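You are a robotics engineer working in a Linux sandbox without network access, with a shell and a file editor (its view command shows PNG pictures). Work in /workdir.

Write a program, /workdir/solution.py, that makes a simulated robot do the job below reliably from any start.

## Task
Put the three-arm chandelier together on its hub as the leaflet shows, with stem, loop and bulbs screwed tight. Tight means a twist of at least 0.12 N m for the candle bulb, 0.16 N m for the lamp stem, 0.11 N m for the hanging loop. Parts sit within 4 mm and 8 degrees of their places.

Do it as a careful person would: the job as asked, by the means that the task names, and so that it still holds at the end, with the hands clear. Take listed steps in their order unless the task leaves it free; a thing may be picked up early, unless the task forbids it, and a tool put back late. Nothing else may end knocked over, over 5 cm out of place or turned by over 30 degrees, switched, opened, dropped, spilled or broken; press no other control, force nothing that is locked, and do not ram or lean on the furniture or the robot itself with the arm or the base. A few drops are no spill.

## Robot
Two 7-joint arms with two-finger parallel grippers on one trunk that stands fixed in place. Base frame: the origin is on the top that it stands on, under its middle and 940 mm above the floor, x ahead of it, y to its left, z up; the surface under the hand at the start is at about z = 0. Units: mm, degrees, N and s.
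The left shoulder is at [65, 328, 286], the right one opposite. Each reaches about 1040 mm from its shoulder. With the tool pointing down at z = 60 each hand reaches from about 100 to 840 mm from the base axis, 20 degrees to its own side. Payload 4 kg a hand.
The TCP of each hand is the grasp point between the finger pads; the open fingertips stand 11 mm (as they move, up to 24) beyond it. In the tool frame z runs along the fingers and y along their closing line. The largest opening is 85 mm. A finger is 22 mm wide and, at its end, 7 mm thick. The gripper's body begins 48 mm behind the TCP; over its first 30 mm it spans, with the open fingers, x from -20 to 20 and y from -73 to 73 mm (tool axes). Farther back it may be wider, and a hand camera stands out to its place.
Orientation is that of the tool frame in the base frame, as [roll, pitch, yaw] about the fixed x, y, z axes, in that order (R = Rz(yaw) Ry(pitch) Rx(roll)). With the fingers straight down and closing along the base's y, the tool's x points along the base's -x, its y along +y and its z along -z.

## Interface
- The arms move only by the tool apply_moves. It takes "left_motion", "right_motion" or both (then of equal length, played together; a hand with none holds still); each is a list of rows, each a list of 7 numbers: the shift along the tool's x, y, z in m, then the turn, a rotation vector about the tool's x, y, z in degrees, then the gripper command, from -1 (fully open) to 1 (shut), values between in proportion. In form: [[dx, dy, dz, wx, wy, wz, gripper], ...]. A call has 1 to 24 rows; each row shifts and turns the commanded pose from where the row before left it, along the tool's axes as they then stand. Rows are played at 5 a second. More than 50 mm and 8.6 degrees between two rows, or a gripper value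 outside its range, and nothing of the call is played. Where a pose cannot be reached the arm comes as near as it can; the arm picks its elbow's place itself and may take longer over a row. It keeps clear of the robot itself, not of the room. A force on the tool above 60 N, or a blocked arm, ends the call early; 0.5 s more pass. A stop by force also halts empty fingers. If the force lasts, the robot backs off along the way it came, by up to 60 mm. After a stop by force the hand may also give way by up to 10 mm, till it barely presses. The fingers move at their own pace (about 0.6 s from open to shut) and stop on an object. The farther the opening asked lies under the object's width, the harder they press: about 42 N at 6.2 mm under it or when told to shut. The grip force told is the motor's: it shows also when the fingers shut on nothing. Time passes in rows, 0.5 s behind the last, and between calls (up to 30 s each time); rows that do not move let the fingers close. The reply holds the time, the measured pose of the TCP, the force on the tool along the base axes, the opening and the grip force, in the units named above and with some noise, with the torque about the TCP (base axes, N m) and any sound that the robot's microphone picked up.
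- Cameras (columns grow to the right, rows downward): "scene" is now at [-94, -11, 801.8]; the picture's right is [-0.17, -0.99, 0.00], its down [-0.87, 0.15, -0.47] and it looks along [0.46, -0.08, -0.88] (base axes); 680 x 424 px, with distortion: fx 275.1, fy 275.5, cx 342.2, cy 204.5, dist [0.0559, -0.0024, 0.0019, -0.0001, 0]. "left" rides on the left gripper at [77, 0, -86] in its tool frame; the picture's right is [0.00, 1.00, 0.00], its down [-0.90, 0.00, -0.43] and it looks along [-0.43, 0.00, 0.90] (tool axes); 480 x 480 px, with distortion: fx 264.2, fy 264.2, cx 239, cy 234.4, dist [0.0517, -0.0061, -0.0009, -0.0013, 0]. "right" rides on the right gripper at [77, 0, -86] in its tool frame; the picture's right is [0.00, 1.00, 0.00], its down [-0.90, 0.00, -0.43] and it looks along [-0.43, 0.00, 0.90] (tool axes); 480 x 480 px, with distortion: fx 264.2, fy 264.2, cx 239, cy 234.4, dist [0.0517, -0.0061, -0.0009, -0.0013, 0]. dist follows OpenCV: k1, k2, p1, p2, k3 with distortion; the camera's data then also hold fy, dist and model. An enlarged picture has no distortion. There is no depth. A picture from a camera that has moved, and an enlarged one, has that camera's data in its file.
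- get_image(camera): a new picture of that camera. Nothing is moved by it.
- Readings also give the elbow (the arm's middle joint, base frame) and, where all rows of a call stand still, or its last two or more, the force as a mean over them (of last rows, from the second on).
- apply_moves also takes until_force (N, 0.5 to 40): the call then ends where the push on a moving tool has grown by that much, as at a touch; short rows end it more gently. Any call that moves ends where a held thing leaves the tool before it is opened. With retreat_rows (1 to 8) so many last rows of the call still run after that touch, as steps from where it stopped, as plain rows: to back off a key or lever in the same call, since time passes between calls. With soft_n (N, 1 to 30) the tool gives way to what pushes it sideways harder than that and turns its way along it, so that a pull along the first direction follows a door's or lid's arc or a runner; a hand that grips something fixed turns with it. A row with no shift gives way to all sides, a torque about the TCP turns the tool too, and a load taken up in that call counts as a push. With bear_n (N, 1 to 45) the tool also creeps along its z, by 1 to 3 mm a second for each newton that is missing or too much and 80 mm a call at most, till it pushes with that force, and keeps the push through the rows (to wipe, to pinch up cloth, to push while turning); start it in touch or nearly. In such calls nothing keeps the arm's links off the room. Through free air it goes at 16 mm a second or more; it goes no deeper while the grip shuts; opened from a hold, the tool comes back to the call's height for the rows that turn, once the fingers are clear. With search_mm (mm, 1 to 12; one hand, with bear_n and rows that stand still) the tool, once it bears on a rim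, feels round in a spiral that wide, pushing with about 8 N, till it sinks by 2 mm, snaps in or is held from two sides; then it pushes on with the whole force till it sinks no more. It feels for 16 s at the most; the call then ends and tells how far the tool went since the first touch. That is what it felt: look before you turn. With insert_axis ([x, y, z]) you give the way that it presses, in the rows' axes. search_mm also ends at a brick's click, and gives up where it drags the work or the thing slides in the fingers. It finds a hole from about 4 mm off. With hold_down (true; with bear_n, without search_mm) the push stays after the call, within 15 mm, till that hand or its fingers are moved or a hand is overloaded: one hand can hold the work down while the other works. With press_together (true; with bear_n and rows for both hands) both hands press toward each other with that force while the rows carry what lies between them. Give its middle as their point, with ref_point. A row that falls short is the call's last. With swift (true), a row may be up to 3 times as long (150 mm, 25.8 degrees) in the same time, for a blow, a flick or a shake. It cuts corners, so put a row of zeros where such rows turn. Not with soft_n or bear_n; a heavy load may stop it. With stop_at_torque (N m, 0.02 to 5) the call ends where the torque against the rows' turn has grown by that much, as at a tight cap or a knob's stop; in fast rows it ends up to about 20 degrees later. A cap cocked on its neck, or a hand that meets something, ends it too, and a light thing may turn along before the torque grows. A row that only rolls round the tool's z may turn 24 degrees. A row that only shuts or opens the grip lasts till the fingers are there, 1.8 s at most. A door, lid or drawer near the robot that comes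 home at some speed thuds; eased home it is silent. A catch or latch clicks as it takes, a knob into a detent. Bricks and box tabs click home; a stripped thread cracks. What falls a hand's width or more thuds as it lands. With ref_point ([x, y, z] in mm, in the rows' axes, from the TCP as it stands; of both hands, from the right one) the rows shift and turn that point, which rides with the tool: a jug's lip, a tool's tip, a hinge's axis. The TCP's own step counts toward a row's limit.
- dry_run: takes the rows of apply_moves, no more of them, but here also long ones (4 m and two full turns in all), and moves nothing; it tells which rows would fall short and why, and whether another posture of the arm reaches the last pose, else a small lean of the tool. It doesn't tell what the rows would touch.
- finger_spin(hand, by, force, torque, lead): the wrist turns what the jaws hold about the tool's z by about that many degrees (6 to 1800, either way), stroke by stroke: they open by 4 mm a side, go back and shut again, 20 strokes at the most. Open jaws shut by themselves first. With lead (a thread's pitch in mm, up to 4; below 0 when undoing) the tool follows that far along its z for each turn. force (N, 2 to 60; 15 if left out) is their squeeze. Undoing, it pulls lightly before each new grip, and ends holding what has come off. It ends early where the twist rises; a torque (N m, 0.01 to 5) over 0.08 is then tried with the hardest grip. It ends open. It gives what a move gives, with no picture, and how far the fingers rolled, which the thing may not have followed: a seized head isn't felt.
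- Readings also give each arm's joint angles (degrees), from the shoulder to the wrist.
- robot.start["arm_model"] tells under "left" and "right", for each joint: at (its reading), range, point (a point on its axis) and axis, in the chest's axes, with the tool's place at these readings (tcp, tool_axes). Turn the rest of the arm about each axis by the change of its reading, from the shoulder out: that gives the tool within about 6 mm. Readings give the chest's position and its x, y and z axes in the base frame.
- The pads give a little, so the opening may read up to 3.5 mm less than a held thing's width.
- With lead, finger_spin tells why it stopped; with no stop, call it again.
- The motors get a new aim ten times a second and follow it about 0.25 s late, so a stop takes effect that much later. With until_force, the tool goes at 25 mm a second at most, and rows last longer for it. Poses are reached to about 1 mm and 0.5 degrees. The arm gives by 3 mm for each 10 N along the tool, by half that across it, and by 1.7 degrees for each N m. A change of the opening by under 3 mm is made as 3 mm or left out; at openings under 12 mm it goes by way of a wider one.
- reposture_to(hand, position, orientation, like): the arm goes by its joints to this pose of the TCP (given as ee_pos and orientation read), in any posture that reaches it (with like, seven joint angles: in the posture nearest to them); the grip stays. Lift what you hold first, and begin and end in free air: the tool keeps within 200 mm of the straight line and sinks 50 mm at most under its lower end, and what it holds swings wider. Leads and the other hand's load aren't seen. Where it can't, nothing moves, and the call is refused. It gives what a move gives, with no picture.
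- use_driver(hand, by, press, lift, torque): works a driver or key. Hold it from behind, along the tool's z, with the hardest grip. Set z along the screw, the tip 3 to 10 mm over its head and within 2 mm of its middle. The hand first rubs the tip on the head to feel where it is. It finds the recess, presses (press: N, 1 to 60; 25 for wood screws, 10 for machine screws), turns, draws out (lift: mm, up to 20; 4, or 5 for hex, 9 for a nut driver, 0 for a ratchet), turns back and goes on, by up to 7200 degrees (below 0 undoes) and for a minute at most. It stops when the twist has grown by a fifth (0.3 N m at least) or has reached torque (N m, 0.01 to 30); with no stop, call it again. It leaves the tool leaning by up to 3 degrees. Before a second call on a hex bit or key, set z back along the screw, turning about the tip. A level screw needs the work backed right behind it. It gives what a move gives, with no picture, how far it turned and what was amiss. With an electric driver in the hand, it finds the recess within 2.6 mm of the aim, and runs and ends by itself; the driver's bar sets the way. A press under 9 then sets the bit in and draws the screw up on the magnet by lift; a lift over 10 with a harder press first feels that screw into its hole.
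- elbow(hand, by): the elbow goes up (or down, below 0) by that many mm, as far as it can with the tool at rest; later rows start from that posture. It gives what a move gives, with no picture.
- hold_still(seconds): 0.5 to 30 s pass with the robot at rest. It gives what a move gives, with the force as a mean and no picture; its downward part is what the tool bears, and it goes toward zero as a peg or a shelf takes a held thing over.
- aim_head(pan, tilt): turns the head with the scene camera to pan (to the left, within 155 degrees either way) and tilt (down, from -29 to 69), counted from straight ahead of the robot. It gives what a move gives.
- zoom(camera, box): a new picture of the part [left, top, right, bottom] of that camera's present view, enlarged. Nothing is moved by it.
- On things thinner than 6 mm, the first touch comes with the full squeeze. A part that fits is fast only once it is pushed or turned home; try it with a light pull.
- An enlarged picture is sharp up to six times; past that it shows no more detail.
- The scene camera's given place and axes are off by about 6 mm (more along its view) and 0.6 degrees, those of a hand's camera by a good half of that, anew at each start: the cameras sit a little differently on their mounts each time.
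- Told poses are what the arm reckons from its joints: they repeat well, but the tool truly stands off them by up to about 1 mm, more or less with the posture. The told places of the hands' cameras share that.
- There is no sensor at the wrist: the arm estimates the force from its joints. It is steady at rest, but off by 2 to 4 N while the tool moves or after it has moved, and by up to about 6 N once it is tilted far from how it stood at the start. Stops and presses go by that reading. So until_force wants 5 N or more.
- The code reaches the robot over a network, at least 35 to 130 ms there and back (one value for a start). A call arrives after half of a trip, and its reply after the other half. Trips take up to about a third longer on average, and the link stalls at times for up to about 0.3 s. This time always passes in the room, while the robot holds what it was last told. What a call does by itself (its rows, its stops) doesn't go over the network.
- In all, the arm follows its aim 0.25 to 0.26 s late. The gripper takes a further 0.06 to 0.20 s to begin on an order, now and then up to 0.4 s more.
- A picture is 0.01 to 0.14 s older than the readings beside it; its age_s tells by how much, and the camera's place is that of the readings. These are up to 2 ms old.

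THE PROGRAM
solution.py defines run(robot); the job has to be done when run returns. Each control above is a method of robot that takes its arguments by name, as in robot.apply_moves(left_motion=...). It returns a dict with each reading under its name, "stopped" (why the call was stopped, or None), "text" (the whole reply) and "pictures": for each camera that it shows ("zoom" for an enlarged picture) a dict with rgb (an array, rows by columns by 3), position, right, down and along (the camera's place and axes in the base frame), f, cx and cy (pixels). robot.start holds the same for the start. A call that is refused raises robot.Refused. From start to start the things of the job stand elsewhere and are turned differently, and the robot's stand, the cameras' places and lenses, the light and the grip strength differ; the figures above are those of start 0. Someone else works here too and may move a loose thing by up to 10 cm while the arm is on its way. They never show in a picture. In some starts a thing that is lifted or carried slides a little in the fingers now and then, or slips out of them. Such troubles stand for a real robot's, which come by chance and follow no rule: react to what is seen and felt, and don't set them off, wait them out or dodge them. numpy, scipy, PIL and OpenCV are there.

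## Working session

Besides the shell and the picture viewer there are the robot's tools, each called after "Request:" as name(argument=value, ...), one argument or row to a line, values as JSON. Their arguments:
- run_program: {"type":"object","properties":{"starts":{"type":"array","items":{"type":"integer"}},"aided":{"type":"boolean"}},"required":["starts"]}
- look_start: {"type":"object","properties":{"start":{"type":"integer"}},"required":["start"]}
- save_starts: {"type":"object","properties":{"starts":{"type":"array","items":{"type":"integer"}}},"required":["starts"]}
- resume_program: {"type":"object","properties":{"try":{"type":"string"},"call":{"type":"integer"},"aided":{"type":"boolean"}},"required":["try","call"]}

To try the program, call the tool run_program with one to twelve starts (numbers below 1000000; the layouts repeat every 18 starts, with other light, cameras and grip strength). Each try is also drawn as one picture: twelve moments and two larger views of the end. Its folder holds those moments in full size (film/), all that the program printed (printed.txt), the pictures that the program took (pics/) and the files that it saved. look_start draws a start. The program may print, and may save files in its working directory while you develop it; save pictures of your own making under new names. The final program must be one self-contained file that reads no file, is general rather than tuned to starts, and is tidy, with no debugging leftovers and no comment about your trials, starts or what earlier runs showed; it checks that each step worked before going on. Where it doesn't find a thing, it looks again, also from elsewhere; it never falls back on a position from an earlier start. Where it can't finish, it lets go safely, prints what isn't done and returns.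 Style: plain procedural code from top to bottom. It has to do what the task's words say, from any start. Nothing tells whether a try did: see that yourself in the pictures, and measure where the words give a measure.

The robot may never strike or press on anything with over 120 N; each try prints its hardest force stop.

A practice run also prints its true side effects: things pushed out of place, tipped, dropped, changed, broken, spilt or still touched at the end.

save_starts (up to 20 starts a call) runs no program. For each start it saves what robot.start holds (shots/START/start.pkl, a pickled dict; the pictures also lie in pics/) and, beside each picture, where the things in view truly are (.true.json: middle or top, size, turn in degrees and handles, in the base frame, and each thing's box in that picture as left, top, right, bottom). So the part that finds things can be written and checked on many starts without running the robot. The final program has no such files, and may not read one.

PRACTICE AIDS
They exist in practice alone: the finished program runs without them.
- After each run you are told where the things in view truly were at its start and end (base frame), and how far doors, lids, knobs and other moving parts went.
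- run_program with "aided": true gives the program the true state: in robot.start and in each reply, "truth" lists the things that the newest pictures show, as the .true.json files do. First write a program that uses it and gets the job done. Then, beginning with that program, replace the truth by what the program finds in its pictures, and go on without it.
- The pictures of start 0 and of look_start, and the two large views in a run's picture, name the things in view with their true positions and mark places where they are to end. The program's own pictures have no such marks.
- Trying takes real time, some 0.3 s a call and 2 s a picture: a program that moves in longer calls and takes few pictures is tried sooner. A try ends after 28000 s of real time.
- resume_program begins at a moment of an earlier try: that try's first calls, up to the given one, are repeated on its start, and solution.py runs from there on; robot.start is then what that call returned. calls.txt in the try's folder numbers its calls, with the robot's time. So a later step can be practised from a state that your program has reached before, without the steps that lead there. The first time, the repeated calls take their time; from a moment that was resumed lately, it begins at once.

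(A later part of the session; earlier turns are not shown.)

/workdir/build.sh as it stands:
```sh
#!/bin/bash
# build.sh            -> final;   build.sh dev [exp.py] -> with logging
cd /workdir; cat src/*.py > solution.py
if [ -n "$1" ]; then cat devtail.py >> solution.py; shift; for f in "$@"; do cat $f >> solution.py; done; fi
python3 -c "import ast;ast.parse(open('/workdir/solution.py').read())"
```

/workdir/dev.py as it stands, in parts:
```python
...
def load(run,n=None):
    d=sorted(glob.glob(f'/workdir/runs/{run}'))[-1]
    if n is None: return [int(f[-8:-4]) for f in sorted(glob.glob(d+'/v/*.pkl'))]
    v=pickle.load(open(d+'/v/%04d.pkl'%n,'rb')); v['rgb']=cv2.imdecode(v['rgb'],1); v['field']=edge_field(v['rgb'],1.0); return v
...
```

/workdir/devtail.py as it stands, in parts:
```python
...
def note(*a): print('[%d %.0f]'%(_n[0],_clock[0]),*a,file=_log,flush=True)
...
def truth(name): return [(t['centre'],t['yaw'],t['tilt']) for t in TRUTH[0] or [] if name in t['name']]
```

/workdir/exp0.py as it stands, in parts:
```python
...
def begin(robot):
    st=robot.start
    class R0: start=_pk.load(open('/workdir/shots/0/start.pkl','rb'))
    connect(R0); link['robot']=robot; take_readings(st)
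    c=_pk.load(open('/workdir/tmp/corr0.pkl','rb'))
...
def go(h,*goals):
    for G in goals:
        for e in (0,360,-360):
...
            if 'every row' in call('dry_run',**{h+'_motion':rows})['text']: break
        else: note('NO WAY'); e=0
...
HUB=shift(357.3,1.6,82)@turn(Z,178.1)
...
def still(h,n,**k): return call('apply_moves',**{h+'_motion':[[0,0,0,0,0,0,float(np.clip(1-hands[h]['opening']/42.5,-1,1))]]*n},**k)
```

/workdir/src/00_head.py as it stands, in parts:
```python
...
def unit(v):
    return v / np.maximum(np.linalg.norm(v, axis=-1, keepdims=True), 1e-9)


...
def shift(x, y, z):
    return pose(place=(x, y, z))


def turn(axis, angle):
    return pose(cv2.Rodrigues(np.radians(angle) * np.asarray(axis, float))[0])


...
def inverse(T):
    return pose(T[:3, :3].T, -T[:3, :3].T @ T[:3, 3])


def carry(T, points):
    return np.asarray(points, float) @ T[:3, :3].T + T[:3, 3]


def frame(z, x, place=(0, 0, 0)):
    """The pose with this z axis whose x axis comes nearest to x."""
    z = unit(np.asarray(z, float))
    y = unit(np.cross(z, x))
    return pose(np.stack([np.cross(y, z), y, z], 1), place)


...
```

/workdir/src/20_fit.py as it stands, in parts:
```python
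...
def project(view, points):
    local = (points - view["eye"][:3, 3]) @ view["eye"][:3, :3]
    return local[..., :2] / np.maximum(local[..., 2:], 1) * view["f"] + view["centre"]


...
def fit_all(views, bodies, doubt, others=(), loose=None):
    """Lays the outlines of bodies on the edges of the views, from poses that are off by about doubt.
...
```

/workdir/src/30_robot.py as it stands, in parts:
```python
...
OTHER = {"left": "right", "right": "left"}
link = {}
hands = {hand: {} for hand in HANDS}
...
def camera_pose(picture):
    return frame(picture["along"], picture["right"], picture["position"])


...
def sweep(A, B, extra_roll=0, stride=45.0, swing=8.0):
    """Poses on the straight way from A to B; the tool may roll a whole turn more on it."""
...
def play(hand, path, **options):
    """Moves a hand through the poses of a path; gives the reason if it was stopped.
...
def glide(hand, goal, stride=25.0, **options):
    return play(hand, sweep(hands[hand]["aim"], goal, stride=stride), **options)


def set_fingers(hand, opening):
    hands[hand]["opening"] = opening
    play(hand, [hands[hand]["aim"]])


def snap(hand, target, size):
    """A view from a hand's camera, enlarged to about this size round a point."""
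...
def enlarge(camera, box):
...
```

```bash
cd /workdir && cat src/00_head.py src/10_shapes.py src/12_solid.py src/14_hand.py
```

```text
"""Puts the three-arm chandelier together on its hub, in the order of the leaflet.

Parts are found and measured by fitting their known outlines to the edges in pictures from
several sides. Lying parts are passed from hand to hand to get them upright. Lengths are in mm,
angles in degrees, and poses are 4 x 4 matrices in the base frame unless they are named otherwise.
"""
from functools import lru_cache

import cv2
import numpy as np
from scipy.spatial.transform import Rotation

# ---------------------------------------------------------------- poses

X, Y, Z = np.eye(3)


def unit(v):
    return v / np.maximum(np.linalg.norm(v, axis=-1, keepdims=True), 1e-9)


def pose(rotation=np.eye(3), place=(0, 0, 0)):
    T = np.eye(4)
    T[:3, :3], T[:3, 3] = rotation, place
    return T


def shift(x, y, z):
    return pose(place=(x, y, z))


def turn(axis, angle):
    return pose(cv2.Rodrigues(np.radians(angle) * np.asarray(axis, float))[0])


def twist(v):
    """The pose made by a shift v[:3] and a rotation vector v[3:] in radians."""
    return pose(cv2.Rodrigues(np.array(v[3:], float))[0], v[:3])


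def inverse(T):
    return pose(T[:3, :3].T, -T[:3, :3].T @ T[:3, 3])


def carry(T, points):
    return np.asarray(points, float) @ T[:3, :3].T + T[:3, 3]


def frame(z, x, place=(0, 0, 0)):
    """The pose with this z axis whose x axis comes nearest to x."""
    z = unit(np.asarray(z, float))
    y = unit(np.cross(z, x))
    return pose(np.stack([np.cross(y, z), y, z], 1), place)


def angle_between(a, b):
    return np.degrees(np.arccos(np.clip(unit(a) @ unit(b), -1, 1)))


def apart(A, B):
    """Distance and angle between two poses."""
    cosine = (np.trace(A[:3, :3].T @ B[:3, :3]) - 1) / 2
    return np.linalg.norm(A[:3, 3] - B[:3, 3]), np.degrees(np.arccos(np.clip(cosine, -1, 1)))


def between(A, B, share):
    """The pose a share of the way from A to a pose B that is near it."""
    mixed = A * (1 - share) + B * share
    return frame(mixed[:3, 2], mixed[:3, 0], mixed[:3, 3])


# ---------------------------------------------------------------- the parts' shapes
# Each part has z up as it sits in the lamp, and its origin on the axis by which it is joined.
# ("round", x, profile): the (radius, z) profile turned about the upright through (x, 0).
# ("tube", radius, path): a round bar along an (x, z) path.  ("box", low corner, high corner).
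# ("marks", corners): a closed line that is seen on the surface.

RING = [(15.1 * np.sin(a), 33.0 + 15.1 * np.cos(a)) for a in np.linspace(0, 2 * np.pi, 17)]
SLOT_RADIUS = 19.0
SOCKET_X = 96.0
SLOT = [(SLOT_RADIUS + a * 4.13, b * 4.13, 0) for a, b in ((1, 1), (-1, 1), (-1, -1), (1, -1))]
SHAPES = {
    "hub": [("round", 0, [(0, -28), (28, -28), (29, -26), (29, -1.9), (28, 0), (4.85, 0), (4.85, 38.3), (4, 40), (0, 40)])]
           + [("marks", carry(turn(Z, a), SLOT)) for a in (0, 120, 240)],
    "arm": [("box", (-4, -4, -20), (4, 4, 0)), ("box", (-9, -6.9, 0), (9.3, 6.9, 7.8)),
            ("tube", 3.5, [(9.5, 4), (19, 3.8), (27.3, 0.4), (35.9, -8.1), (47, -16.5), (61.7, -19.7), (77, -16.1),
                           (89.8, -8), (94.5, -0.7)]),
            ("round", SOCKET_X, [(0, 0.8), (4, 0.8), (15, 6), (15, 9), (9.45, 9), (9.45, 59), (8.2, 61), (6.3, 61),
                                 (6.3, 46), (0, 46)])],
    "cover": [("round", 0, [(5.55, 0), (29, 0), (29, 9), (22, 13), (12, 15.5), (5.55, 16), (5.55, 0)])],
    "stem": [("round", 0, [(0, 20), (5.2, 20), (5.2, 0), (12.8, 0), (12.7, 4), (10.1, 11.6), (9.9, 21.4), (16, 33),
                           (15.9, 53.6), (8, 72.7), (8, 90.3), (11, 96.5), (10.9, 100.2), (3.7, 100.2), (3.7, 111),
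                           (2.8, 112), (0, 112)])],
    "loop": [("round", 0, [(0, 13), (4.35, 13), (4.35, 0), (12, 0), (11.9, 8), (8.5, 14.7), (5.4, 18.2), (0, 18.2)]),
             ("tube", 3.45, RING)],
    "cup": [("round", 0, [(10.1, 0), (26, 0), (26, 13), (23.3, 13), (23.3, 3.5), (10.1, 3.5), (10.1, 0)])],
    "sleeve": [("round", 0, [(10.05, 0), (13.45, 0), (13.45, 46), (10.05, 46), (10.05, 0)])],
    "bulb": [("round", 0, [(0, 0), (2.5, 0), (5.6, 3), (5.6, 14), (9, 14), (10.5, 18), (11.5, 25), (15.5, 34),
                           (17.5, 44), (17.2, 53), (14, 66), (8, 79), (2.5, 86), (0, 86)])],
}


def along(path, step):
    """Evenly spread points on a path, with its direction at each."""
    points, ways = [], []
    path = np.asarray(path, float)
    for a, b in zip(path[:-1], path[1:]):
        n = int(np.linalg.norm(b - a) / step + 0.6)
        points += [a + (b - a) * (k + 0.5) / n for k in range(n)]
        ways += [unit(b - a)] * n
    return np.array(points), np.array(ways)


def path_distance(u, v, path):
    """Distance from plane points to a path, and whether the closed path encloses them."""
    distance, inside = np.full(u.shape, 1e6, np.float32), np.zeros(u.shape, bool)
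    for (a, b), (c, d) in zip(path[:-1], path[1:]):
        if a == 0 and c == 0:
            continue
        s = np.clip(((u - a) * (c - a) + (v - b) * (d - b)) / ((c - a) ** 2 + (d - b) ** 2), 0, 1)
        distance = np.minimum(distance, np.hypot(u - a - s * (c - a), v - b - s * (d - b)))
        if b != d:
            inside ^= ((b > v) != (d > v)) & (u < a + (v - b) * (c - a) / (d - b))
    return distance, inside


def box_distance(points, low, high):
    out = np.maximum(np.asarray(low) - points, points - np.asarray(high))
    return np.linalg.norm(np.maximum(out, 0), axis=-1) + np.minimum(out.max(-1), 0)


def surface_distance(kind, points):
    """Signed distance from points in a part's frame to its surface."""
    x, y, z = np.moveaxis(points, -1, 0)
    nearest = np.full(x.shape, 1e6)
    for form, *size in SHAPES[kind]:
        if form == "round":
            distance, inside = path_distance(np.hypot(x - size[0], y), z, size[1])
            nearest = np.minimum(nearest, np.where(inside, -distance, distance))
        elif form == "tube":
            nearest = np.minimum(nearest, np.hypot(path_distance(x, z, size[1])[0], y) - size[0])
        elif form == "box":
            nearest = np.minimum(nearest, box_distance(points, *size))
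    return nearest


@lru_cache(None)
def bounds(kind):
    corners = []
    for form, *size in SHAPES[kind]:
        if form == "round":
            corners += [(size[0] + s * r, s * r, z) for r, z in size[1] for s in (-1, 1)]
        elif form == "tube":
            corners += [np.array([x, 0, z]) + s * size[0] for x, z in size[1] for s in (-1, 1)]
        elif form == "box":
            corners += size
    return np.min(corners, 0).astype(float), np.max(corners, 0).astype(float)


@lru_cache(None)
def voxels(kind):
    """The inside of a part on a grid of half millimetres, and the grid's first point."""
    low, high = bounds(kind)
    xs, ys, zs = (np.arange(a - 1, b + 1.2, 0.5, dtype=np.float32) for a, b in zip(low, high))
    slabs = [surface_distance(kind, np.stack(np.meshgrid(part, ys, zs, indexing="ij"), -1)) < -0.45
             for part in np.array_split(xs, len(xs) // 4)]
    return np.concatenate(slabs), low - 1


@lru_cache(None)
def samples(kind, step):
    """The points from which a part's outline is drawn.

    creases: point, direction and the normals of both faces (opposed where the edge always shows);
    walls: x of the axis, radius, z and the profile's direction; bars: point, direction, radius.
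    """
    creases, walls, bars = [np.zeros((0, 12))], [np.zeros((0, 5))], [np.zeros((0, 7))]
    for form, *size in SHAPES[kind]:
        lines = []
        if form == "round":
            profile = np.array(size[1], float)
            points, ways = along(profile, step)
            walls.append(np.c_[np.full(len(points), size[0]), points, ways][ways[:, 1] > 0.05])
            ways = unit(np.diff(profile, axis=0))
            for (r, z), before, after in zip(profile[1:], ways, np.roll(ways, -1, 0)):
                a = np.linspace(0, 2 * np.pi, int(2 * np.pi * r / step), endpoint=False)
                out = np.stack([np.cos(a), np.sin(a), 0 * a], 1)
                first, second = (out * way[1] - Z * way[0] for way in (before, after))
                creases.append(np.c_[out * r + (size[0], 0, z), np.cross(Z, out), first,
                                     -first if before @ after < 0.75 else second])
        elif form == "tube":
            points, ways = along([(x, 0, z) for x, z in size[1]], step)
            bars.append(np.c_[points, ways, np.full(len(points), size[0])])
        elif form == "box":
            low, high = np.array(size, float)
            picks = [np.array(p) for p in np.ndindex(2, 2, 2)]
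            lines = [[np.where(p, high, low), np.where(q, high, low)] for p in picks for q in picks
                     if (q >= p).all() and (q - p).sum() == 1]
        else:
            lines = [[*size[0], size[0][0]]]
        for line in lines:
            points, ways = along(line, step)
            if len(points):
                creases.append(np.c_[points, ways, np.tile([1, 1, 1, -1, -1, -1], (len(points), 1))])
    return np.concatenate(creases), np.concatenate(walls), np.concatenate(bars)


def hidden_by(kind, points, eye):
    """Which points a part hides from an eye; all in the part's frame."""
    grid, first = voxels(kind)
    low, high = bounds(kind)
    way = unit(eye - points) + 1e-9
    a, b = (low - points) / way, (high - points) / way
    enter, leave = np.maximum(np.minimum(a, b).max(1), 0), np.maximum(a, b).min(1)
    depth = enter[:, None] + (leave - enter)[:, None] * np.linspace(0.05, 1, 36) ** 1.5
    cell = np.rint((points[:, None] + depth[..., None] * way[:, None] - first) * 2)
    cell = np.clip(cell, 0, np.array(grid.shape) - 1).astype(int)
    return grid[cell[..., 0], cell[..., 1], cell[..., 2]].any(1) & (leave > enter)


def outline(kind, eye, step):
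    """Points and directions of the edges that an eye sees on a part; all in the part's frame."""
    creases, walls, bars = samples(kind, step)
    sight = eye - creases[:, :3]
    found = [creases[(sight * creases[:, 6:9]).sum(1) * (sight * creases[:, 9:]).sum(1) <= 0, :6]]
    x, r, z, dr, dz = walls.T
    cosine = (r - dr / dz * (z - eye[2])) / np.maximum(np.hypot(eye[0] - x, eye[1]), 1e-6)
    aside = unit(np.cross(bars[:, 3:6], eye - bars[:, :3])) * bars[:, 6:]
    for side in (-1, 1):
        a = np.arctan2(eye[1], eye[0] - x) + side * np.arccos(np.clip(cosine, -1, 1))
        c, s = np.cos(a), np.sin(a)
        found.append(np.stack([x + r * c, r * s, z, dr * c, dr * s, dz], 1)[abs(cosine) < 0.95])
        found.append(np.c_[bars[:, :3] + side * aside, bars[:, 3:6]])
    found = np.concatenate(found)
    found = found[abs((unit(eye - found[:, :3]) * found[:, 3:]).sum(1)) < 0.96]
    found = found[~hidden_by(kind, found[:, :3], eye)]
    return found[:, :3], found[:, 3:]


def middle(kind, T):
    return carry(T, np.mean(bounds(kind), 0))


# ---------------------------------------------------------------- the hand's shape


def fingertip(width):
    """How far the fingertips stand beyond the TCP at this opening."""
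    return np.sqrt(57.5 ** 2 - (width / 2 - 5.5) ** 2) - 33


def hand_boxes(width):
    """The hand as boxes (low corner, high corner) in the tool frame: pads first, cameras last."""
    y, tip = width / 2, fingertip(width)
    finger = [((-11, y, tip - 38), (11, y + 7, tip)), ((-8, y + 6, tip - 45), (8, y + 13.5, tip - 6)),
              ((-19, y, -75), (19, y + 15, tip - 37)), ((-14, y + 12, -80), (14, y + 33, tip - 43)),
              ((-14, 20, -95), (14, 62 + width / 8, -52 + width / 8))]
    pairs = [box for (a, b, c), (d, e, f) in finger for box in (((a, b, c), (d, e, f)), ((a, -e, c), (d, -b, f)))]
    return np.array(pairs + [((-20, -43, -104), (20, 43, -48)), ((-38, -27, -260), (38, 27, -101)),
                             ((-27, -38, -260), (27, 38, -101)), ((-58, -18, -121), (-30, 18, -82)),
                             ((30, -46, -170), (80, 46, -136)), ((60, -20, -118), (100, 20, -82))], float)


def hidden_by_hand(width, points, eye):
    """Which points a hand hides from an eye; all in the tool frame."""
    boxes = hand_boxes(width) + np.array([[-1.0], [1.0]])
    boxes = boxes[box_distance(eye, boxes[:, 0], boxes[:, 1]) > 5]
    way = (eye - points + 1e-9)[:, None]
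    a, b = (boxes[:, 0] - points[:, None]) / way, (boxes[:, 1] - points[:, None]) / way
    return (np.minimum(np.maximum(a, b).min(2), 1) > np.maximum(np.minimum(a, b).max(2), 0)).any(1)
```

```bash
cd /workdir && cat src/20_fit.py src/30_robot.py
```

```text
# ---------------------------------------------------------------- fitting outlines to pictures
# A view is a picture with its camera's pose ("eye"), its lens and the hands that may be in the way.


def edge_field(rgb, blur):
    """Per pixel, the products xx, xy and yy of the colour gradient."""
    image = cv2.GaussianBlur(np.sqrt(rgb.astype(np.float32) + 12) * 20, (0, 0), blur)
    gx, gy = (cv2.Sobel(image, cv2.CV_32F, a, 1 - a, scale=0.125) for a in (1, 0))
    return np.stack([(gx * gx).mean(2), (gx * gy).mean(2), (gy * gy).mean(2)], -1)


def edge_strength(field, nx, ny):
    """The gradient across a line with this normal, and what is left of it if a slant is held against it."""
    xx, xy, yy = np.moveaxis(field, -1, 0)
    across = np.maximum(xx * nx * nx + 2 * xy * nx * ny + yy * ny * ny, 0)
    slope = np.sqrt(across)
    return slope, np.maximum(slope - 2.2 * np.sqrt(np.maximum(xx + yy - across, 0)) - 0.3, 0)


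def project(view, points):
    local = (points - view["eye"][:3, 3]) @ view["eye"][:3, :3]
    return local[..., :2] / np.maximum(local[..., 2:], 1) * view["f"] + view["centre"]


def seen_outline(view, kind, T, step, others=()):
    """The part's outline in a view: its points in the room, their pixels and the normals there."""
    eye = view["eye"][:3, 3]
    points, ways = outline(kind, carry(inverse(T), eye), step)
    points, ways = carry(T, points), ways @ T[:3, :3].T
    pixels = project(view, points)
    keep = ((pixels > 3) & (pixels < np.array(view["rgb"].shape[1::-1]) - 4)).all(1)
    for tool, width in view["hands"]:
        back = inverse(tool)
        keep &= ~hidden_by_hand(width, carry(back, points), carry(back, eye))
    for other_kind, other_pose in others:
        back = inverse(other_pose)
        keep &= ~hidden_by(other_kind, carry(back, points), carry(back, eye))
    normals = unit(project(view, points + 0.1 * ways) - pixels)[:, ::-1] * (1, -1)
    return points[keep], pixels[keep], normals[keep]


def edges_near(view, kind, T, reach, step, others=()):
    """For each outline point: where it is, the way in which a move of it shows, the size of a pixel
    there, and the offsets (along that way) and weights of the strongest edges within reach."""
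    points, pixels, normals = seen_outline(view, kind, T, step, others)
    if len(points) == 0:
        return points, points, np.zeros(0), np.zeros((0, 6)), np.zeros((0, 6))
    local = carry(inverse(view["eye"]), points)
    way = np.c_[normals, -(normals * local[:, :2]).sum(1) / local[:, 2]] @ view["eye"][:3, :3].T
    grain = np.maximum(local[:, 2], 20) / view["f"]
    n = int(np.clip(reach / np.median(grain), 4, 70))
    line = (pixels[:, None] + np.arange(-n, n + 1)[:, None] * normals[:, None]).astype(np.float32)
    field = cv2.remap(view["field"], line, None, cv2.INTER_LINEAR)
    slope, strength = edge_strength(field, normals[:, :1], normals[:, 1:])
    before, at, after = slope[:, :-2], slope[:, 1:-1], slope[:, 2:]
    weight = ((at > before) & (at >= after)) * strength[:, 1:-1] ** 2 / (strength[:, 1:-1] ** 2 + 6)
    offset = np.arange(1 - n, n) + np.clip((after - before) / np.maximum(4 * at - 2 * before - 2 * after, 1e-6), -1, 1)
    best = np.argsort(-weight * (1 - 0.5 * abs(offset) / n), 1)[:, :6]
    return (points, way, grain, np.take_along_axis(offset, best, 1) * grain[:, None],
            np.take_along_axis(weight, best, 1))


def settle(J, offsets, weights, spread, stiffness, strain):
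    """The change of the unknowns that best lays the outline points on edges, against a spring."""
    change = np.zeros(J.shape[1])
    for _ in range(6):
        likely = weights * np.exp(-0.5 * ((offsets - (J @ change)[:, None]) / spread[:, None]) ** 2)
        likely /= (likely.sum(1, keepdims=True) + 0.25) * spread[:, None] ** 2 * 8
        change = np.linalg.solve((J.T * likely.sum(1)) @ J + stiffness,
                                 J.T @ (likely * offsets).sum(1) - stiffness @ strain)
    return change


def agreement(views, kind, T, others=()):
    """The share of the part's visible outline that lies on edges in the views."""
    found = [edges_near(view, kind, T, 1.0, 2.0, others) for view in views]
    _, _, grain, offsets, weights = (np.concatenate(a) for a in zip(*found))
    near = np.exp(-0.5 * (offsets / np.maximum(0.5, grain)[:, None]) ** 4)
    return float(np.minimum(2 * weights * near, 1).max(1, initial=0).sum() / (len(grain) + 10))


def fit_all(views, bodies, doubt, others=(), loose=None):
    """Lays the outlines of bodies on the edges of the views, from poses that are off by about doubt.

    A body is (kind, pose, slack); the slack is how far it may be off along and about its own axes.
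    loose gives the same for cameras that may be off on their mounts.
    The result is the poses, their agreement with the views, and the corrections of the loose cameras.
    """
    loose = loose or {}
    views = [dict(view) for view in views]
    kinds, poses, slacks = (list(a) for a in zip(*bodies))
    slack = np.array(slacks + [(0.15,) * 3 + (0.01,) * 3] * len(views) + list(loose.values()), float)
    stiffness = np.diag((slack * np.repeat([1, np.pi / 180], 3)).ravel() ** -2)
    mount = {camera: len(bodies) + len(views) + k for k, camera in enumerate(loose)}
    strain = np.zeros(slack.shape)
    for spread in [*np.geomspace(doubt, 0.3, 2 + int(2.5 * np.log(doubt / 0.3))), 0.22]:
        rows = []
        centres = [middle(kind, T) for kind, T in zip(kinds, poses)]
        for b, v in np.ndindex(len(bodies), len(views)):
            rest = [*others, *(pair for k, pair in enumerate(zip(kinds, poses)) if k != b)]
            points, way, grain, offsets, weights = edges_near(views[v], kinds[b], poses[b], 3 * spread,
                                                              3.0 if spread > 0.6 else 1.5, rest)
            J = np.zeros((len(points), *slack.shape))
            J[:, b] = np.c_[way, np.cross(points - centres[b], way)] @ np.kron(np.eye(2), poses[b][:3, :3])
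            points, way = carry(inverse(views[v]["eye"]), points), way @ views[v]["eye"][:3, :3]
            J[:, len(bodies) + v] = -np.c_[way, np.cross(points, way)]
            if views[v]["camera"] in mount:
                J[:, mount[views[v]["camera"]]] = J[:, len(bodies) + v]
            rows.append((J.reshape(len(points), slack.size), offsets, weights, np.maximum(spread, 0.8 * grain)))
        change = settle(*(np.concatenate(a) for a in zip(*rows)), stiffness, strain.ravel()).reshape(-1, 6)
        strain += change
        for b, kind in enumerate(kinds):
            centre = np.mean(bounds(kind), 0)
            poses[b] = poses[b] @ shift(*centre) @ twist(change[b]) @ shift(*-centre)
        for view, own in zip(views, change[len(bodies):]):
            view["eye"] = view["eye"] @ twist(own + (change[mount[view["camera"]]] if view["camera"] in mount else 0))
    scores = [agreement(views, kind, T, [*others, *(pair for k, pair in enumerate(zip(kinds, poses)) if k != b)])
              for b, (kind, T) in enumerate(zip(kinds, poses))]
    return poses, scores, {camera: twist(strain[k]) for camera, k in mount.items()}


def fit(views, kind, T, doubt, others=(), slack=(15, 15, 15, 15, 15, 15), loose=None):
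    poses, scores, _ = fit_all(views, [(kind, T, slack)], doubt, others, loose)
    return poses[0], scores[0]


# ---------------------------------------------------------------- talking to the robot

HANDS = ("left", "right")
OTHER = {"left": "right", "right": "left"}
link = {}
hands = {hand: {} for hand in HANDS}
things = []


class Trouble(Exception):
    """A step did not go as planned."""


def take_readings(reply):
    for hand, state in hands.items():
        if hand + "_ee_pos" in reply:
            axes = Rotation.from_euler("xyz", reply[hand + "_orientation"], degrees=True).as_matrix()
            state.update(tool=pose(axes, reply[hand + "_ee_pos"]), width=float(reply[hand + "_gripper_width"]),
                         joints=np.array(reply[hand + "_joint angles"]), elbow=np.array(reply[hand + "_elbow"]),
                         force=np.array(reply[hand + "_force"]), torque=np.array(reply[hand + "_torque"]))


def call(control, **arguments):
    robot = link["robot"]
    try:
        reply = getattr(robot, control)(**arguments)
    except robot.Refused as refusal:
        raise Trouble(f"{control} was refused: {refusal}") from refusal
    take_readings(reply)
    return reply


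def camera_pose(picture):
    return frame(picture["along"], picture["right"], picture["position"])


def connect(robot):
    link["robot"] = robot
    things.clear()
    take_readings(robot.start)
    chest = pose(np.array(robot.start["chest axes"]).T, robot.start["chest position"])
    for hand, state in hands.items():
        model = robot.start["arm_model"][hand]
        foot, shoulder, _, elbow, _, wrist, _, tcp = carry(chest, [*model["point"], model["tcp"]])
        picture = robot.start["pictures"][hand]
        state.update(aim=state["tool"], foot=foot, shoulder=shoulder, opening=85.0, load=None, correction=np.eye(4),
                     lengths=np.linalg.norm(np.diff([shoulder, elbow, wrist, tcp], axis=0), axis=1),
                     mount=inverse(state["tool"]) @ camera_pose(picture),
                     f=picture["f"], centre=np.array([picture["cx"], picture["cy"]]))


def rows_along(path, opening):
    """The rows of apply_moves that lead from the first pose of a path through the others."""
    grip = float(np.clip(1 - opening / 42.5, -1, 1))
    steps = [inverse(A) @ B for A, B in zip(path[:-1], path[1:])]
    return [[*(step[:3, 3] / 1000).tolist(), *Rotation.from_matrix(step[:3, :3]).as_rotvec(degrees=True).tolist(), grip]
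            for step in steps]


def sweep(A, B, extra_roll=0, stride=45.0, swing=8.0):
    """Poses on the straight way from A to B; the tool may roll a whole turn more on it."""
    axis = unit(np.cross(A[:3, 2], B[:3, 2]))
    tilt = angle_between(A[:3, 2], B[:3, 2])
    rest = (turn(axis, tilt) @ A)[:3, :3].T @ B[:3, :3]
    roll = np.degrees(np.arctan2(rest[1, 0], rest[0, 0])) + extra_roll
    n = int(max(apart(A, B)[0] / stride, np.hypot(tilt, roll) / swing)) + 1
    return [pose((turn(axis, tilt * s) @ A @ turn(Z, roll * s))[:3, :3], A[:3, 3] * (1 - s) + B[:3, 3] * s)
            for s in np.arange(1, n + 1) / n]


def play(hand, path, **options):
    """Moves a hand through the poses of a path; gives the reason if it was stopped.

    Rows count from the commanded pose ("aim"), which is followed here and drawn toward the readings.
    """
    state = hands[hand]
    while path:
        n = len(path) if len(path) <= 24 else min(24, len(path) - 4)
        rows = rows_along([state["aim"], *path[:n]], state["opening"])
        stopped = call("apply_moves", **{hand + "_motion": rows}, **options)["stopped"]
        distance, angle = apart(path[n - 1], state["tool"])
        if stopped or "bear_n" in options or distance > 4 or angle > 2:
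            state["aim"] = state["tool"]
        elif apart(state["aim"], state["tool"])[0] > 15:
            state["aim"] = between(path[n - 1], state["tool"], 0.4)
        else:
            state["aim"] = path[n - 1]
        if stopped:
            return stopped
        path = path[n:]
    return None


def glide(hand, goal, stride=25.0, **options):
    return play(hand, sweep(hands[hand]["aim"], goal, stride=stride), **options)


def set_fingers(hand, opening):
    hands[hand]["opening"] = opening
    play(hand, [hands[hand]["aim"]])


def snap(hand, target, size):
    """A view from a hand's camera, enlarged to about this size round a point."""
    state = hands[hand]
    camera = dict(state, eye=state["tool"] @ state["mount"] @ state["correction"])
    half = np.clip(state["f"] * size / 2 / max(carry(inverse(camera["eye"]), target)[2], 30), 40, 240)
    u, v = np.clip(project(camera, np.asarray(target, float)), half, 480 - half)
    return enlarge(hand, [u - half, v - half, u + half, v + half])


def enlarge(camera, box):
    picture = call("zoom", camera=camera, box=[int(round(a)) for a in box])["pictures"]["zoom"]
    correction = hands[camera]["correction"] if camera in hands else np.eye(4)
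    return dict(camera=camera, rgb=picture["rgb"], field=edge_field(picture["rgb"], 1.0),
                eye=camera_pose(picture) @ correction, f=picture["f"], centre=np.array([picture["cx"], picture["cy"]]),
                hands=[(state["tool"], state["width"]) for state in hands.values()])
```

```bash
cd /workdir && cat devtail.py exp0.py exp1.py dev.py show.py
```

```text
# ======== development only
import pickle as _pk, time as _time, os as _os
np.set_printoptions(precision=2,suppress=True,linewidth=200)
_log=open('log.txt','w'); _n=[0]; _clock=[0]; TRUTH=[None]
def note(*a): print('[%d %.0f]'%(_n[0],_clock[0]),*a,file=_log,flush=True)
def rpy(T): return Rotation.from_matrix(T[:3,:3]).as_euler('xyz',degrees=True)
_call=call
_STD=('clock','left_','right_','chest','head pan','left joints','right joints')
def call(control,**k):
    r=_call(control,**k); _n[0]+=1
    _clock[0]=r.get('clock',_clock[0])
    if r.get('truth'): TRUTH[0]=r['truth']
    if control not in('zoom','dry_run','get_image'):
        h=k.get('hand') or ('left' if 'left_motion' in k else 'right')
        extra=[l for l in r['text'].split('\n') if not l.startswith(_STD)]
        s=hands[h]
        note('   .',control,h[0],{a:(len(b) if a.endswith('motion') else b) for a,b in k.items() if a not in('hand','position','orientation','like')},s['tool'][:3,3],'F',s['force'],'M',s['torque'],'w',s['width'],'g',r.get(h+'_grip_force'),'j7',s['joints'][6],r['stopped'] or '',extra or '')
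    elif control=='dry_run' and 'every row' not in r['text']: note('   . dry',r['text'][:260])
    return r
_enlarge=enlarge; _views=[]
def enlarge(camera,box):
    v=_enlarge(camera,box); v['n']=_n[0]
    _os.makedirs('v',exist_ok=True)
    d={k:x for k,x in v.items() if k!='field'}; d['rgb']=cv2.imencode('.jpg',v['rgb'],[1,98,cv2.IMWRITE_JPEG_SAMPLING_FACTOR,cv2.IMWRITE_JPEG_SAMPLING_FACTOR_444])[1]; d['truth']=TRUTH[0]; d['state']=(hands,things)
    _pk.dump(d,open('v/%04d.pkl'%_n[0],'wb'))
    return v
def truth(name): return [(t['centre'],t['yaw'],t['tilt']) for t in TRUTH[0] or [] if name in t['name']]
DOWN=frame(-Z,-X)
def begin(robot):
    st=robot.start
    class R0: start=_pk.load(open('/workdir/shots/0/start.pkl','rb'))
    connect(R0); link['robot']=robot; take_readings(st)
    c=_pk.load(open('/workdir/tmp/corr0.pkl','rb'))
    for h in HANDS: hands[h]['correction']=c[h]; hands[h]['aim']=hands[h]['tool']; hands[h]['opening']=0 if st[h+'_grip_force']>5 else hands[h]['width']
def go(h,*goals):
    for G in goals:
        for e in (0,360,-360):
            rows=rows_along([hands[h]['aim'],*sweep(hands[h]['aim'],G,e,100,30)],hands[h]['opening'])
            if 'every row' in call('dry_run',**{h+'_motion':rows})['text']: break
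        else: note('NO WAY'); e=0
        play(h,sweep(hands[h]['aim'],G,e))
P=_pk.load(open('/workdir/tmp/P0.pkl','rb'))
HUB=shift(357.3,1.6,82)@turn(Z,178.1)
def look_pose(h,target,az,el,dist):
    # camera at azimuth az / elevation el from the target, camera side up
    d=np.array([np.cos(np.radians(az))*np.cos(np.radians(el)),np.sin(np.radians(az))*np.cos(np.radians(el)),np.sin(np.radians(el))])
    T=frame(-d,Z)@turn(Y,12); T[:3,3]=np.array(target)+d*dist-T[:3,:3]@hands[h]['mount'][:3,3]; return T
def d6(A,B): D=inverse(A)@B; return np.r_[D[:3,3],rpy(D)]
def still(h,n,**k): return call('apply_moves',**{h+'_motion':[[0,0,0,0,0,0,float(np.clip(1-hands[h]['opening']/42.5,-1,1))]]*n},**k)
def run(robot):
    begin(robot); h='right'
    go('left',shift(0,100,80)@hands['left']['tool'],shift(400,330,300)@turn(Z,-60)@DOWN)
    go(h,shift(0,0,80)@hands[h]['tool'])
    for kind,zs,op in (('bulb',(60,47,36,30,24,70),50),('stem',(43,24,16,65,75,85,100),46),('loop',(6,33),52)):
        T=P[kind]
        for z in zs:
            c=carry(T,(0,0,z)); G=frame(-Z,T[:3,2]*(1 if kind=='stem' else -1),(c[0],c[1],37 if kind!='loop' else 34))
            hands[h]['opening']=op
            go(h,shift(0,0,120)@G); still(h,1)
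            v=snap(h,middle(kind,T),130)
            T2,s=fit([v],kind,T,2,slack=(.3,5,5,10,1,1) if kind!='loop' else (5,.3,5,1,10,1)); note('E moved',d6(T,T2),s); T=T2
            c=carry(T,(0,0,z)); G[:2,3]=c[:2]
            glide(h,shift(0,0,25)@G);glide(h,G,until_force=10); set_fingers(h,0)
            snap(h,middle(kind,T),130)
            note('E',kind,z,hands[h]['width'])
            set_fingers(h,op)
    glide(h,shift(0,0,100)@G)
import glob,pickle,json,sys,time
from PIL import Image
for _f in sorted(glob.glob('/workdir/src/*.py')): exec(compile(open(_f).read(),_f,'exec'),globals())
np.set_printoptions(precision=2,suppress=True,linewidth=160)
def mkview(p,hand=None,corr=np.eye(4)):
    told=pose(np.stack([p['right'],p['down'],p['along']],1),p['position'])
    return dict(rgb=p['rgb'],told=told,eye=told@corr,f=p['f'],centre=np.array([p['cx'],p['cy']]),hands=[],field=edge_field(p['rgb'],1.0),camera=hand)
def draw(view,items,scale=1,step=1.5):
    im=cv2.resize(view['rgb'],None,fx=scale,fy=scale,interpolation=cv2.INTER_CUBIC).copy()
    for n,(k,T) in enumerate(items):
        _,px,_=seen_outline(view,k,T,step)
        for u,v in (px+.5)*scale-.5: cv2.circle(im,(int(round(u*16)),int(round(v*16))),12,[(0,255,0),(255,0,255),(0,255,255),(255,255,0),(255,60,60)][n%5],-1,cv2.LINE_AA,4)
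    return im
def sheet(ims,cols,out='/workdir/tmp/m.png',scale=1):
    h=max(i.shape[0] for i in ims);w=max(i.shape[1] for i in ims)
    M=np.zeros((h*((len(ims)+cols-1)//cols),w*cols,3),'u1')
    for k,i in enumerate(ims): M[k//cols*h:k//cols*h+i.shape[0],k%cols*w:k%cols*w+i.shape[1]]=i
    if scale!=1: M=cv2.resize(M,None,fx=scale,fy=scale,interpolation=cv2.INTER_AREA)
    Image.fromarray(M).save(out)
def rpy(T): return Rotation.from_matrix(T[:3,:3]).as_euler('xyz',degrees=True)
def load(run,n=None):
    d=sorted(glob.glob(f'/workdir/runs/{run}'))[-1]
    if n is None: return [int(f[-8:-4]) for f in sorted(glob.glob(d+'/v/*.pkl'))]
    v=pickle.load(open(d+'/v/%04d.pkl'%n,'rb')); v['rgb']=cv2.imdecode(v['rgb'],1); v['field']=edge_field(v['rgb'],1.0); return v
def label(im,t): im=im.copy(); cv2.putText(im,str(t),(4,22),0,.7,(255,255,0),2); return im
exec(open('/workdir/dev.py').read())
run=sys.argv[1]; cols=int(sys.argv[2]); sc=float(sys.argv[3]); N=load(run)
if len(sys.argv)>4: N=[n for n in N if any((int(a.split('-')[0])<=n<=int(a.split('-')[-1])) for a in sys.argv[4:])]
sheet([label(load(run,n)['rgb'],n) for n in N],cols,scale=sc)
```

View /workdir/start0/pics/000_scene.png

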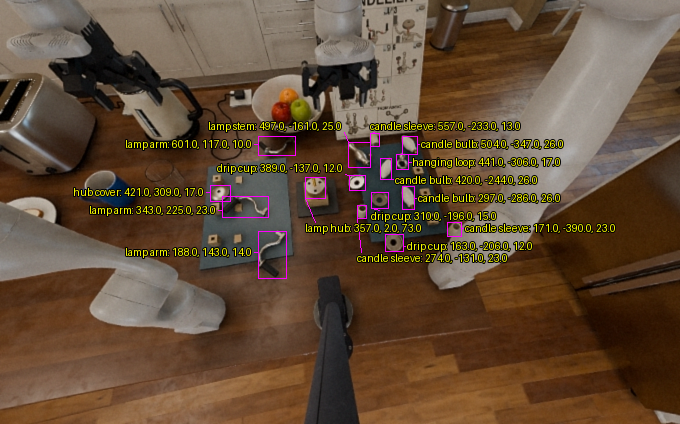

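```bash
cd /workdir && python3 -c "
import pickle,json,numpy as np
np.set_printoptions(precision=2,suppress=True)
P=pickle.load(open('tmp/P0.pkl','rb'))
for k,T in P.items(): print(k,T[:3,3],'z',T[:3,2],'x',T[:3,0])
import glob
seen={}
for f in glob.glob('shots/0/pics/*.true.json'):
    d=json.load(open(f))
    for t in (d if isinstance(d,list) else d.get('things',d)):
        seen[t['name']]=t
for n,t in seen.items(): print(n,{k:v for k,v in t.items() if k not in('name','box')})
"; cat runs/009_start0/log.txt | cut -c1-220 | tail -50; ls runs/006_start0 runs/006_start0/pics | head -80
```

```text
stem [ 445.99 -186.36   26.42] z [ 0.9   0.43 -0.02] x [0.02 0.01 1.  ]
bulb [ 457.2  -266.25   25.86] z [-0.87  0.5   0.01] x [ 0.01 -0.01  1.  ]
loop [ 466.59 -311.86   21.34] z [-0.96  0.15 -0.23] x [-0.11 -0.98 -0.19]
cup [ 310.53 -196.98    8.47] z [-0.  0.  1.] x [1. 0. 0.]
sleeve [ 274.04 -131.73   -0.62] z [ 0. -0.  1.] x [ 1. -0. -0.]
cover [420.88 309.66   8.27] z [-0.  0.  1.] x [ 1. -0.  0.]
arm [324.69 174.89  17.25] z [-0.77  0.6   0.2 ] x [0.62 0.78 0.07]
arm2 [238.22 122.22  17.85] z [-0.65 -0.75 -0.08] x [-0.75  0.66 -0.03]
lamp arm {'centre': [601.0, 117.0, 10.0], 'size': [120.0, 30.0, 86.0], 'yaw': 123.0, 'tilt': 96, 'foot_top_z': [-14.0, 34.0]}
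drip cup {'centre': [389.0, -137.0, 12.0], 'size': [52.0, 52.0, 13.0], 'yaw': 137.0, 'tilt': 15, 'foot_top_z': [-4.0, 28.0]}
candle sleeve {'centre': [557.0, -233.0, 13.0], 'size': [27.0, 27.0, 46.0], 'yaw': -92.0, 'tilt': 90, 'foot_top_z': [-4.0, 29.0]}
hub cover {'centre': [421.0, 309.0, 17.0], 'size': [58.0, 58.0, 16.0], 'yaw': -9.0, 'tilt': 0, 'foot_top_z': [9.0, 25.0]}
candle bulb {'centre': [504.0, -347.0, 26.0], 'size': [35.0, 35.0, 86.0], 'yaw': -72.0, 'tilt': 90, 'foot_top_z': [2.0, 51.0]}
lamp stem {'centre': [497.0, -161.0, 25.0], 'size': [32.0, 32.0, 112.0], 'yaw': 115.0, 'tilt': 90, 'foot_top_z': [8.0, 41.0]}
hanging loop {'centre': [441.0, -306.0, 17.0], 'size': [40.0, 24.0, 53.0], 'yaw': -101.0, 'tilt': 101, 'foot_top_z': [-2.0, 35.0]}
lamp hub {'centre': [357.0, 2.0, 73.0], 'size': [58.0, 58.0, 98.0], 'yaw': -92.0, 'tilt': 0, 'foot_top_z': [24.0, 122.0]}
[1 42]    . apply_moves l {'left_motion': 3} [398.1 350.4 330.9] F [-0.5 -1.3  0. ] M [ 0.26 -0.17  0.19] w 84.8 g 0.0 j7 146.5  
[2 43]    . apply_moves r {'right_motion': 3} [489.6 212.3 293.7] F [ 3.3  2.  -2.2] M [-0.38  0.13  0.3 ] w 14.0 g 41.4 j7 90.4  
[3 46]    . apply_moves r {'right_motion': 14} [335.1   2.7 226.5] F [-0.4  0.9  0.6] M [-0.18  0.02  0.08] w 14.0 g 41.9 j7 -40.2  
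[3 46]    . dry left hand would fall short: row 3 (row 3: joint 4, 7 at its end (1 is at the shoulder); short by 42.0 mm and 3.0 degrees; no clear posture reaches the last pose from here; it does with the tool turned by 
[3 46]    . dry left hand would fall short: row 7, 8, 9, 10, 11, 12 (row 7: joint 3, 7 at its end (1 is at the shoulder); short by 20.0 mm and 25.0 degrees; no clear posture reaches the last pose from here; it does with 
[3 46]    . dry left hand would fall short: row 12, 13 (row 12: joint 4, 7 at its end (1 is at the shoulder); short by 16.0 mm and 18.0 degrees; no clear posture reaches the last pose from here; it does with the tool tur
[3 46] NO WAY
[4 49]    . apply_moves l {'left_motion': 7} [298.7 191.5 164.4] F [-0.2 -0.9  2.3] M [0.32 0.06 0.27] w 84.8 g 0.0 j7 175.5  ['left hand out of reach, approached as far as the arm can: row 7 (row 7: joint 4, 7 at its en
[5 51]    . apply_moves r {'right_motion': 4} [334.9   2.4 136.4] F [1.5 0.4 0.1] M [-0.17  0.1   0.16] w 14.0 g 41.9 j7 -36.8  
[6 51]    . apply_moves r {'right_motion': 1} [334.9   2.7 137.1] F [1.3 0.6 0. ] M [-0.2   0.07  0.16] w 14.0 g 41.9 j7 -36.8  
[9 51] [0.7082739696566034, 0.8747389578878915] rel [-0.04 -0.44 11.41  0.33  0.49 -0.02] hub [-0.18  0.49 -0.43 -0.   -0.08  0.05] inh [ 3.56  0.33 24.09] [-179.57   -0.51  179.58]
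[10 54]    . apply_moves r {'right_motion': 1} [335.2   1.1 127.6] F [ 0.7 -0.1  0.1] M [-0.04  0.01  0.13] w 14.0 g 41.5 j7 -35.3  
[11 54]    . apply_moves r {'right_motion': 1} [335.1   1.4 128.1] F [0.9 0.1 0.2] M [-0.04  0.05  0.11] w 14.0 g 41.9 j7 -35.4  
[14 54] [0.7590138717595556, 0.8841394798610165] rel [0.   0.77 2.59 0.48 0.12 0.41] hub [-0.1   0.33 -0.46 -0.03 -0.07  0.04] inh [ 3.47  0.12 23.92] [-179.36   -0.55  179.65]
[15 56]    . apply_moves r {'right_motion': 1} [335.    2.4 127.7] F [0.7 0.2 0. ] M [ 0.02 -0.04  0.15] w 14.0 g 41.8 j7 -35.5  
[16 56]    . apply_moves r {'right_motion': 1} [335.2   2.4 127.8] F [0.7 0.  0.1] M [ 0.05 -0.04  0.15] w 14.0 g 41.9 j7 -35.5  
[19 56] [0.8076570372871954, 0.8906779722818071] rel [ 0.11 -1.54  1.62  0.02  0.05  0.94] hub [ 0.01  0.37 -0.53 -0.05 -0.07  0.04] inh [ 3.13 -0.8  24.68] [-179.32   -0.27  178.61]
[20 60]    . apply_moves r {'right_motion': 11, 'until_force': 6} [335.3   1.2 106.2] F [0.7 1.6 1.2] M [-0.12 -0.01  0.09] w 14.0 g 41.5 j7 -34.7 stopped in row 11 (right hand): the force on the tool changed by as much 
[20 60] rel [ 0.12 -0.34  0.   -0.09 -0.34  0.04]
[23 61]    . apply_moves r {'right_motion': 1} [335.    0.1 106.2] F [0.5 0.5 0.2] M [-0.14  0.06  0.02] w 24.0 g 0.0 j7 -34.6  
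[24 62]    . apply_moves r {'right_motion': 3} [335.    0.2 167.1] F [ 0.8 -0.1 -0.8] M [-0.09  0.23  0.01] w 24.0 g 0.1 j7 -38.4  
[26 62] [0.7133810267900156, 0.8491825876264418] rel [ 0.36 -0.25  1.24 -0.28  1.47  0.45] hub [ 0.23  0.68 -1.13 -0.05 -0.11  0.17] [([286.0, 3.0, 100.0], 179.0, 2), ([343.0, 225.0, 23.0], 49.0, 80), ([601.0, 117.0, 10.
runs/006_start0:
calls.txt
film
film.png
log.pkl
pics
printed.txt
solution.py

runs/006_start0/pics:
000_left.json
000_left.png
000_right.json
000_right.png
000_scene.json
000_scene.png
009_zoom.json
009_zoom.png
013_zoom.json
013_zoom.png
016_zoom.json
016_zoom.png
020_zoom.json
020_zoom.png
023_zoom.json
023_zoom.png
027_zoom.json
027_zoom.png
030_zoom.json
030_zoom.png
034_zoom.json
034_zoom.png
037_zoom.json
037_zoom.png
041_zoom.json
041_zoom.png
044_zoom.json
044_zoom.png
048_zoom.json
048_zoom.png
051_zoom.json
051_zoom.png
055_zoom.json
055_zoom.png
058_zoom.json
058_zoom.png
062_zoom.json
062_zoom.png
065_zoom.json
065_zoom.png
069_zoom.json
069_zoom.png
072_zoom.json
072_zoom.png
076_zoom.json
076_zoom.png
079_zoom.json
079_zoom.png
083_zoom.json
083_zoom.png
086_zoom.json
086_zoom.png
090_zoom.json
090_zoom.png
093_zoom.json
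093_zoom.png
097_zoom.json
097_zoom.png
100_zoom.json
100_zoom.png
104_zoom.json
104_zoom.png
107_zoom.json
107_zoom.png
111_zoom.json
111_zoom.png
116_zoom.json
116_zoom.png
119_zoom.json
119_zoom.png
```

```bash
cd /workdir && cat >> exp0.py <<'EOF'
def watch(h):
    s=1 if h=='left' else -1
    return frame(unit(np.array([0,-s*.4,-1])),s*Y,(390,s*300,250))
def head_snap(target,size):
    p=_pk.load(open('/workdir/shots/0/start.pkl','rb'))['pictures']['scene']
    cam=dict(eye=camera_pose(p),f=p['f'],centre=np.array([p['cx'],p['cy']]))
    u,v=project(cam,np.asarray(target,float)); half=max(36,cam['f']*size/2/carry(inverse(cam['eye']),target)[2])
    return enlarge('scene',[u-half*1.6,v-half,u+half*1.6,v+half])
def three(h,target,size):
    return [snap(h,target,size),snap(OTHER[h],target,size),head_snap(target,size)]
def LOOSE(h): return {OTHER[h]:(2,2,2,.1,.1,.1),'scene':(8,8,8,.3,.3,.3)}
def settle_to(h,G,**k):
    r=play(h,sweep(hands[h]['aim'],G,stride=25)+[G],**k); return r
def measure(h,kind,inh,tkind,Tt,seat,doubt=2):
    T=hands[h]['tool']@inh; c=(T[:3,3]+carry(Tt,seat))/2+Z*10
    V=three(h,c,130)
    if 'sc' in link: V[2]['eye']=V[2]['eye']@link['sc']
    else: V=V[:2]
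    (T,Tt),s,c=fit_all(V,[(kind,T,(3,3,3,4,4,4)),(tkind,Tt,(2,2,2,1,1,1))],doubt,loose=LOOSE(h))
    inh=inverse(hands[h]['tool'])@T
    note('M',kind,np.round(s,2),'rel',carry(inverse(Tt@shift(*seat)),T[:3,3]),'inh',inh[:3,3],np.degrees(inh[:2,2]),'target',carry(Tt,seat),np.degrees(Tt[:2,2]))
    return inh,Tt
def keep(**k):
    try: d=_pk.load(open('/workdir/tmp/keep.pkl','rb'))
    except Exception: d={}
    d.update(k); _pk.dump(d,open('/workdir/tmp/keep.pkl','wb')); return d
def tool_for(h,inh,place,axis):
    now=hands[h]['tool']@inh
    return frame(axis,now[:3,0],place)@inverse(inh)
EOF
cat > exp1.py <<'EOF'
def run(robot):
    begin(robot); h='right'
    go('left',shift(0,100,100)@hands['left']['tool'],watch('left'))
    go(h,shift(0,0,80)@hands[h]['tool'])
    A=HUB@shift(19,0,0)@turn(Y,1.5)
    for kind,zt,op in (('cup',23,66),('sleeve',44,42)):
        T=P[kind]; G=frame(-Z,-Y if kind=='cup' else -Y,T[:3,3]+Z*zt)
        hands[h]['opening']=op
        go(h,shift(0,0,190)@G); glide(h,shift(0,0,45)@G); glide(h,G,until_force=10); set_fingers(h,0)
        inh=inverse(hands[h]['tool'])@T
        glide(h,shift(0,0,190)@G)
        S=carry(A,(96,0,61))
        go(h,frame(-Z,X,S+Z*(zt+25))); still(h,1)
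        inh,A=measure(h,kind,inh,'arm',A,(96,0,61),3)
        settle_to(h,tool_for(h,inh,carry(A,(96,0,61+8)),A[:3,2]))
        inh,A=measure(h,kind,inh,'arm',A,(96,0,61),1)
        seat=0 if kind=='cup' else 3.5
        r=glide(h,tool_for(h,inh,carry(A,(96,0,9+seat-3)),A[:3,2]),stride=4,until_force=6)
        rel=carry(inverse(A),(hands[h]['tool']@inh)[:3,3]); note('E rel',rel)
        if rel[2]>50:
            still(h,2,bear_n=6,search_mm=4); hands[h]['aim']=hands[h]['tool']
            rel=carry(inverse(A),(hands[h]['tool']@inh)[:3,3]); note('E rel',rel)
        three(h,S-Z*20,130)
        set_fingers(h,op); glide(h,shift(0,0,100)@hands[h]['aim']); three(h,S-Z*20,130)
        note(truth(kind),truth('arm'),truth('hub'))
    keep(A=A)
EOF
./build.sh dev exp0.py exp1.py
```

```text
(no output)
```

Request:
resume_program(
  try="009_start0",
  call=76,
  aided=true,
)

```text
start 0: the program ran to its end; ended at 117 s after 56 calls; force stops 0; side effects: none; picture: runs/012_start0/film.png
truly, at the start (base frame, mm): lamp arm middle [188.0, 143.0, 14.0], turned 137.0 degrees; drip cup middle [163.0, -206.0, 12.0], turned 111.0 degrees; candle sleeve middle [171.0, -390.0, 23.0], turned -168.0 degrees; lamp arm middle [343.0, 225.0, 23.0], turned 49.0 degrees; drip cup middle [310.0, -196.0, 15.0], turned -92.0 degrees; candle sleeve middle [274.0, -131.0, 23.0], turned 148.0 degrees; lamp arm middle [601.0, 117.0, 10.0], turned 123.0 degrees; drip cup middle [389.0, -137.0, 12.0], turned 137.0 degrees; candle sleeve middle [557.0, -233.0, 13.0], turned -92.0 degrees; hub cover middle [421.0, 309.0, 17.0], turned -9.0 degrees; candle bulb middle [420.0, -244.0, 26.0], turned -120.0 degrees; candle bulb middle [297.0, -286.0, 26.0], turned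 93.0 degrees; candle bulb middle [504.0, -347.0, 26.0], turned -72.0 degrees; lamp stem middle [497.0, -161.0, 25.0], turned 115.0 degrees; hanging loop middle [441.0, -306.0, 17.0], turned -101.0 degrees; lamp hub middle [357.0, 2.0, 73.0], turned -92.0 degrees
truly, at the end (base frame, mm): lamp arm middle [286.0, 4.0, 100.0], turned 178.0 degrees; drip cup middle [163.0, -206.0, 12.0], turned 111.0 degrees; candle sleeve middle [171.0, -390.0, 23.0], turned -168.0 degrees; lamp arm middle [343.0, 225.0, 23.0], turned 49.0 degrees; drip cup middle [242.0, 5.0, 95.0], turned -3.0 degrees; candle sleeve middle [241.0, 5.0, 116.0], turned -123.0 degrees; lamp arm middle [601.0, 117.0, 10.0], turned 123.0 degrees; drip cup middle [389.0, -137.0, 12.0], turned 137.0 degrees; candle sleeve middle [557.0, -233.0, 13.0], turned -92.0 degrees; hub cover middle [421.0, 309.0, 17.0], turned -9.0 degrees; candle bulb middle [420.0, -244.0, 26.0], turned -120.0 degrees; candle bulb middle [297.0, -286.0, 26.0], turned 93.0 degrees; candle bulb middle [504.0, -347.0, 26.0], turned -72.0 degrees; lamp stem middle [497.0, -161.0, 25.0], turned 115.0 degrees; hanging loop middle [441.0, -306.0, 17.0], turned -101.0 degrees; lamp hub middle [357.0, 2.0, 73.0], turned -92.0 degrees
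```

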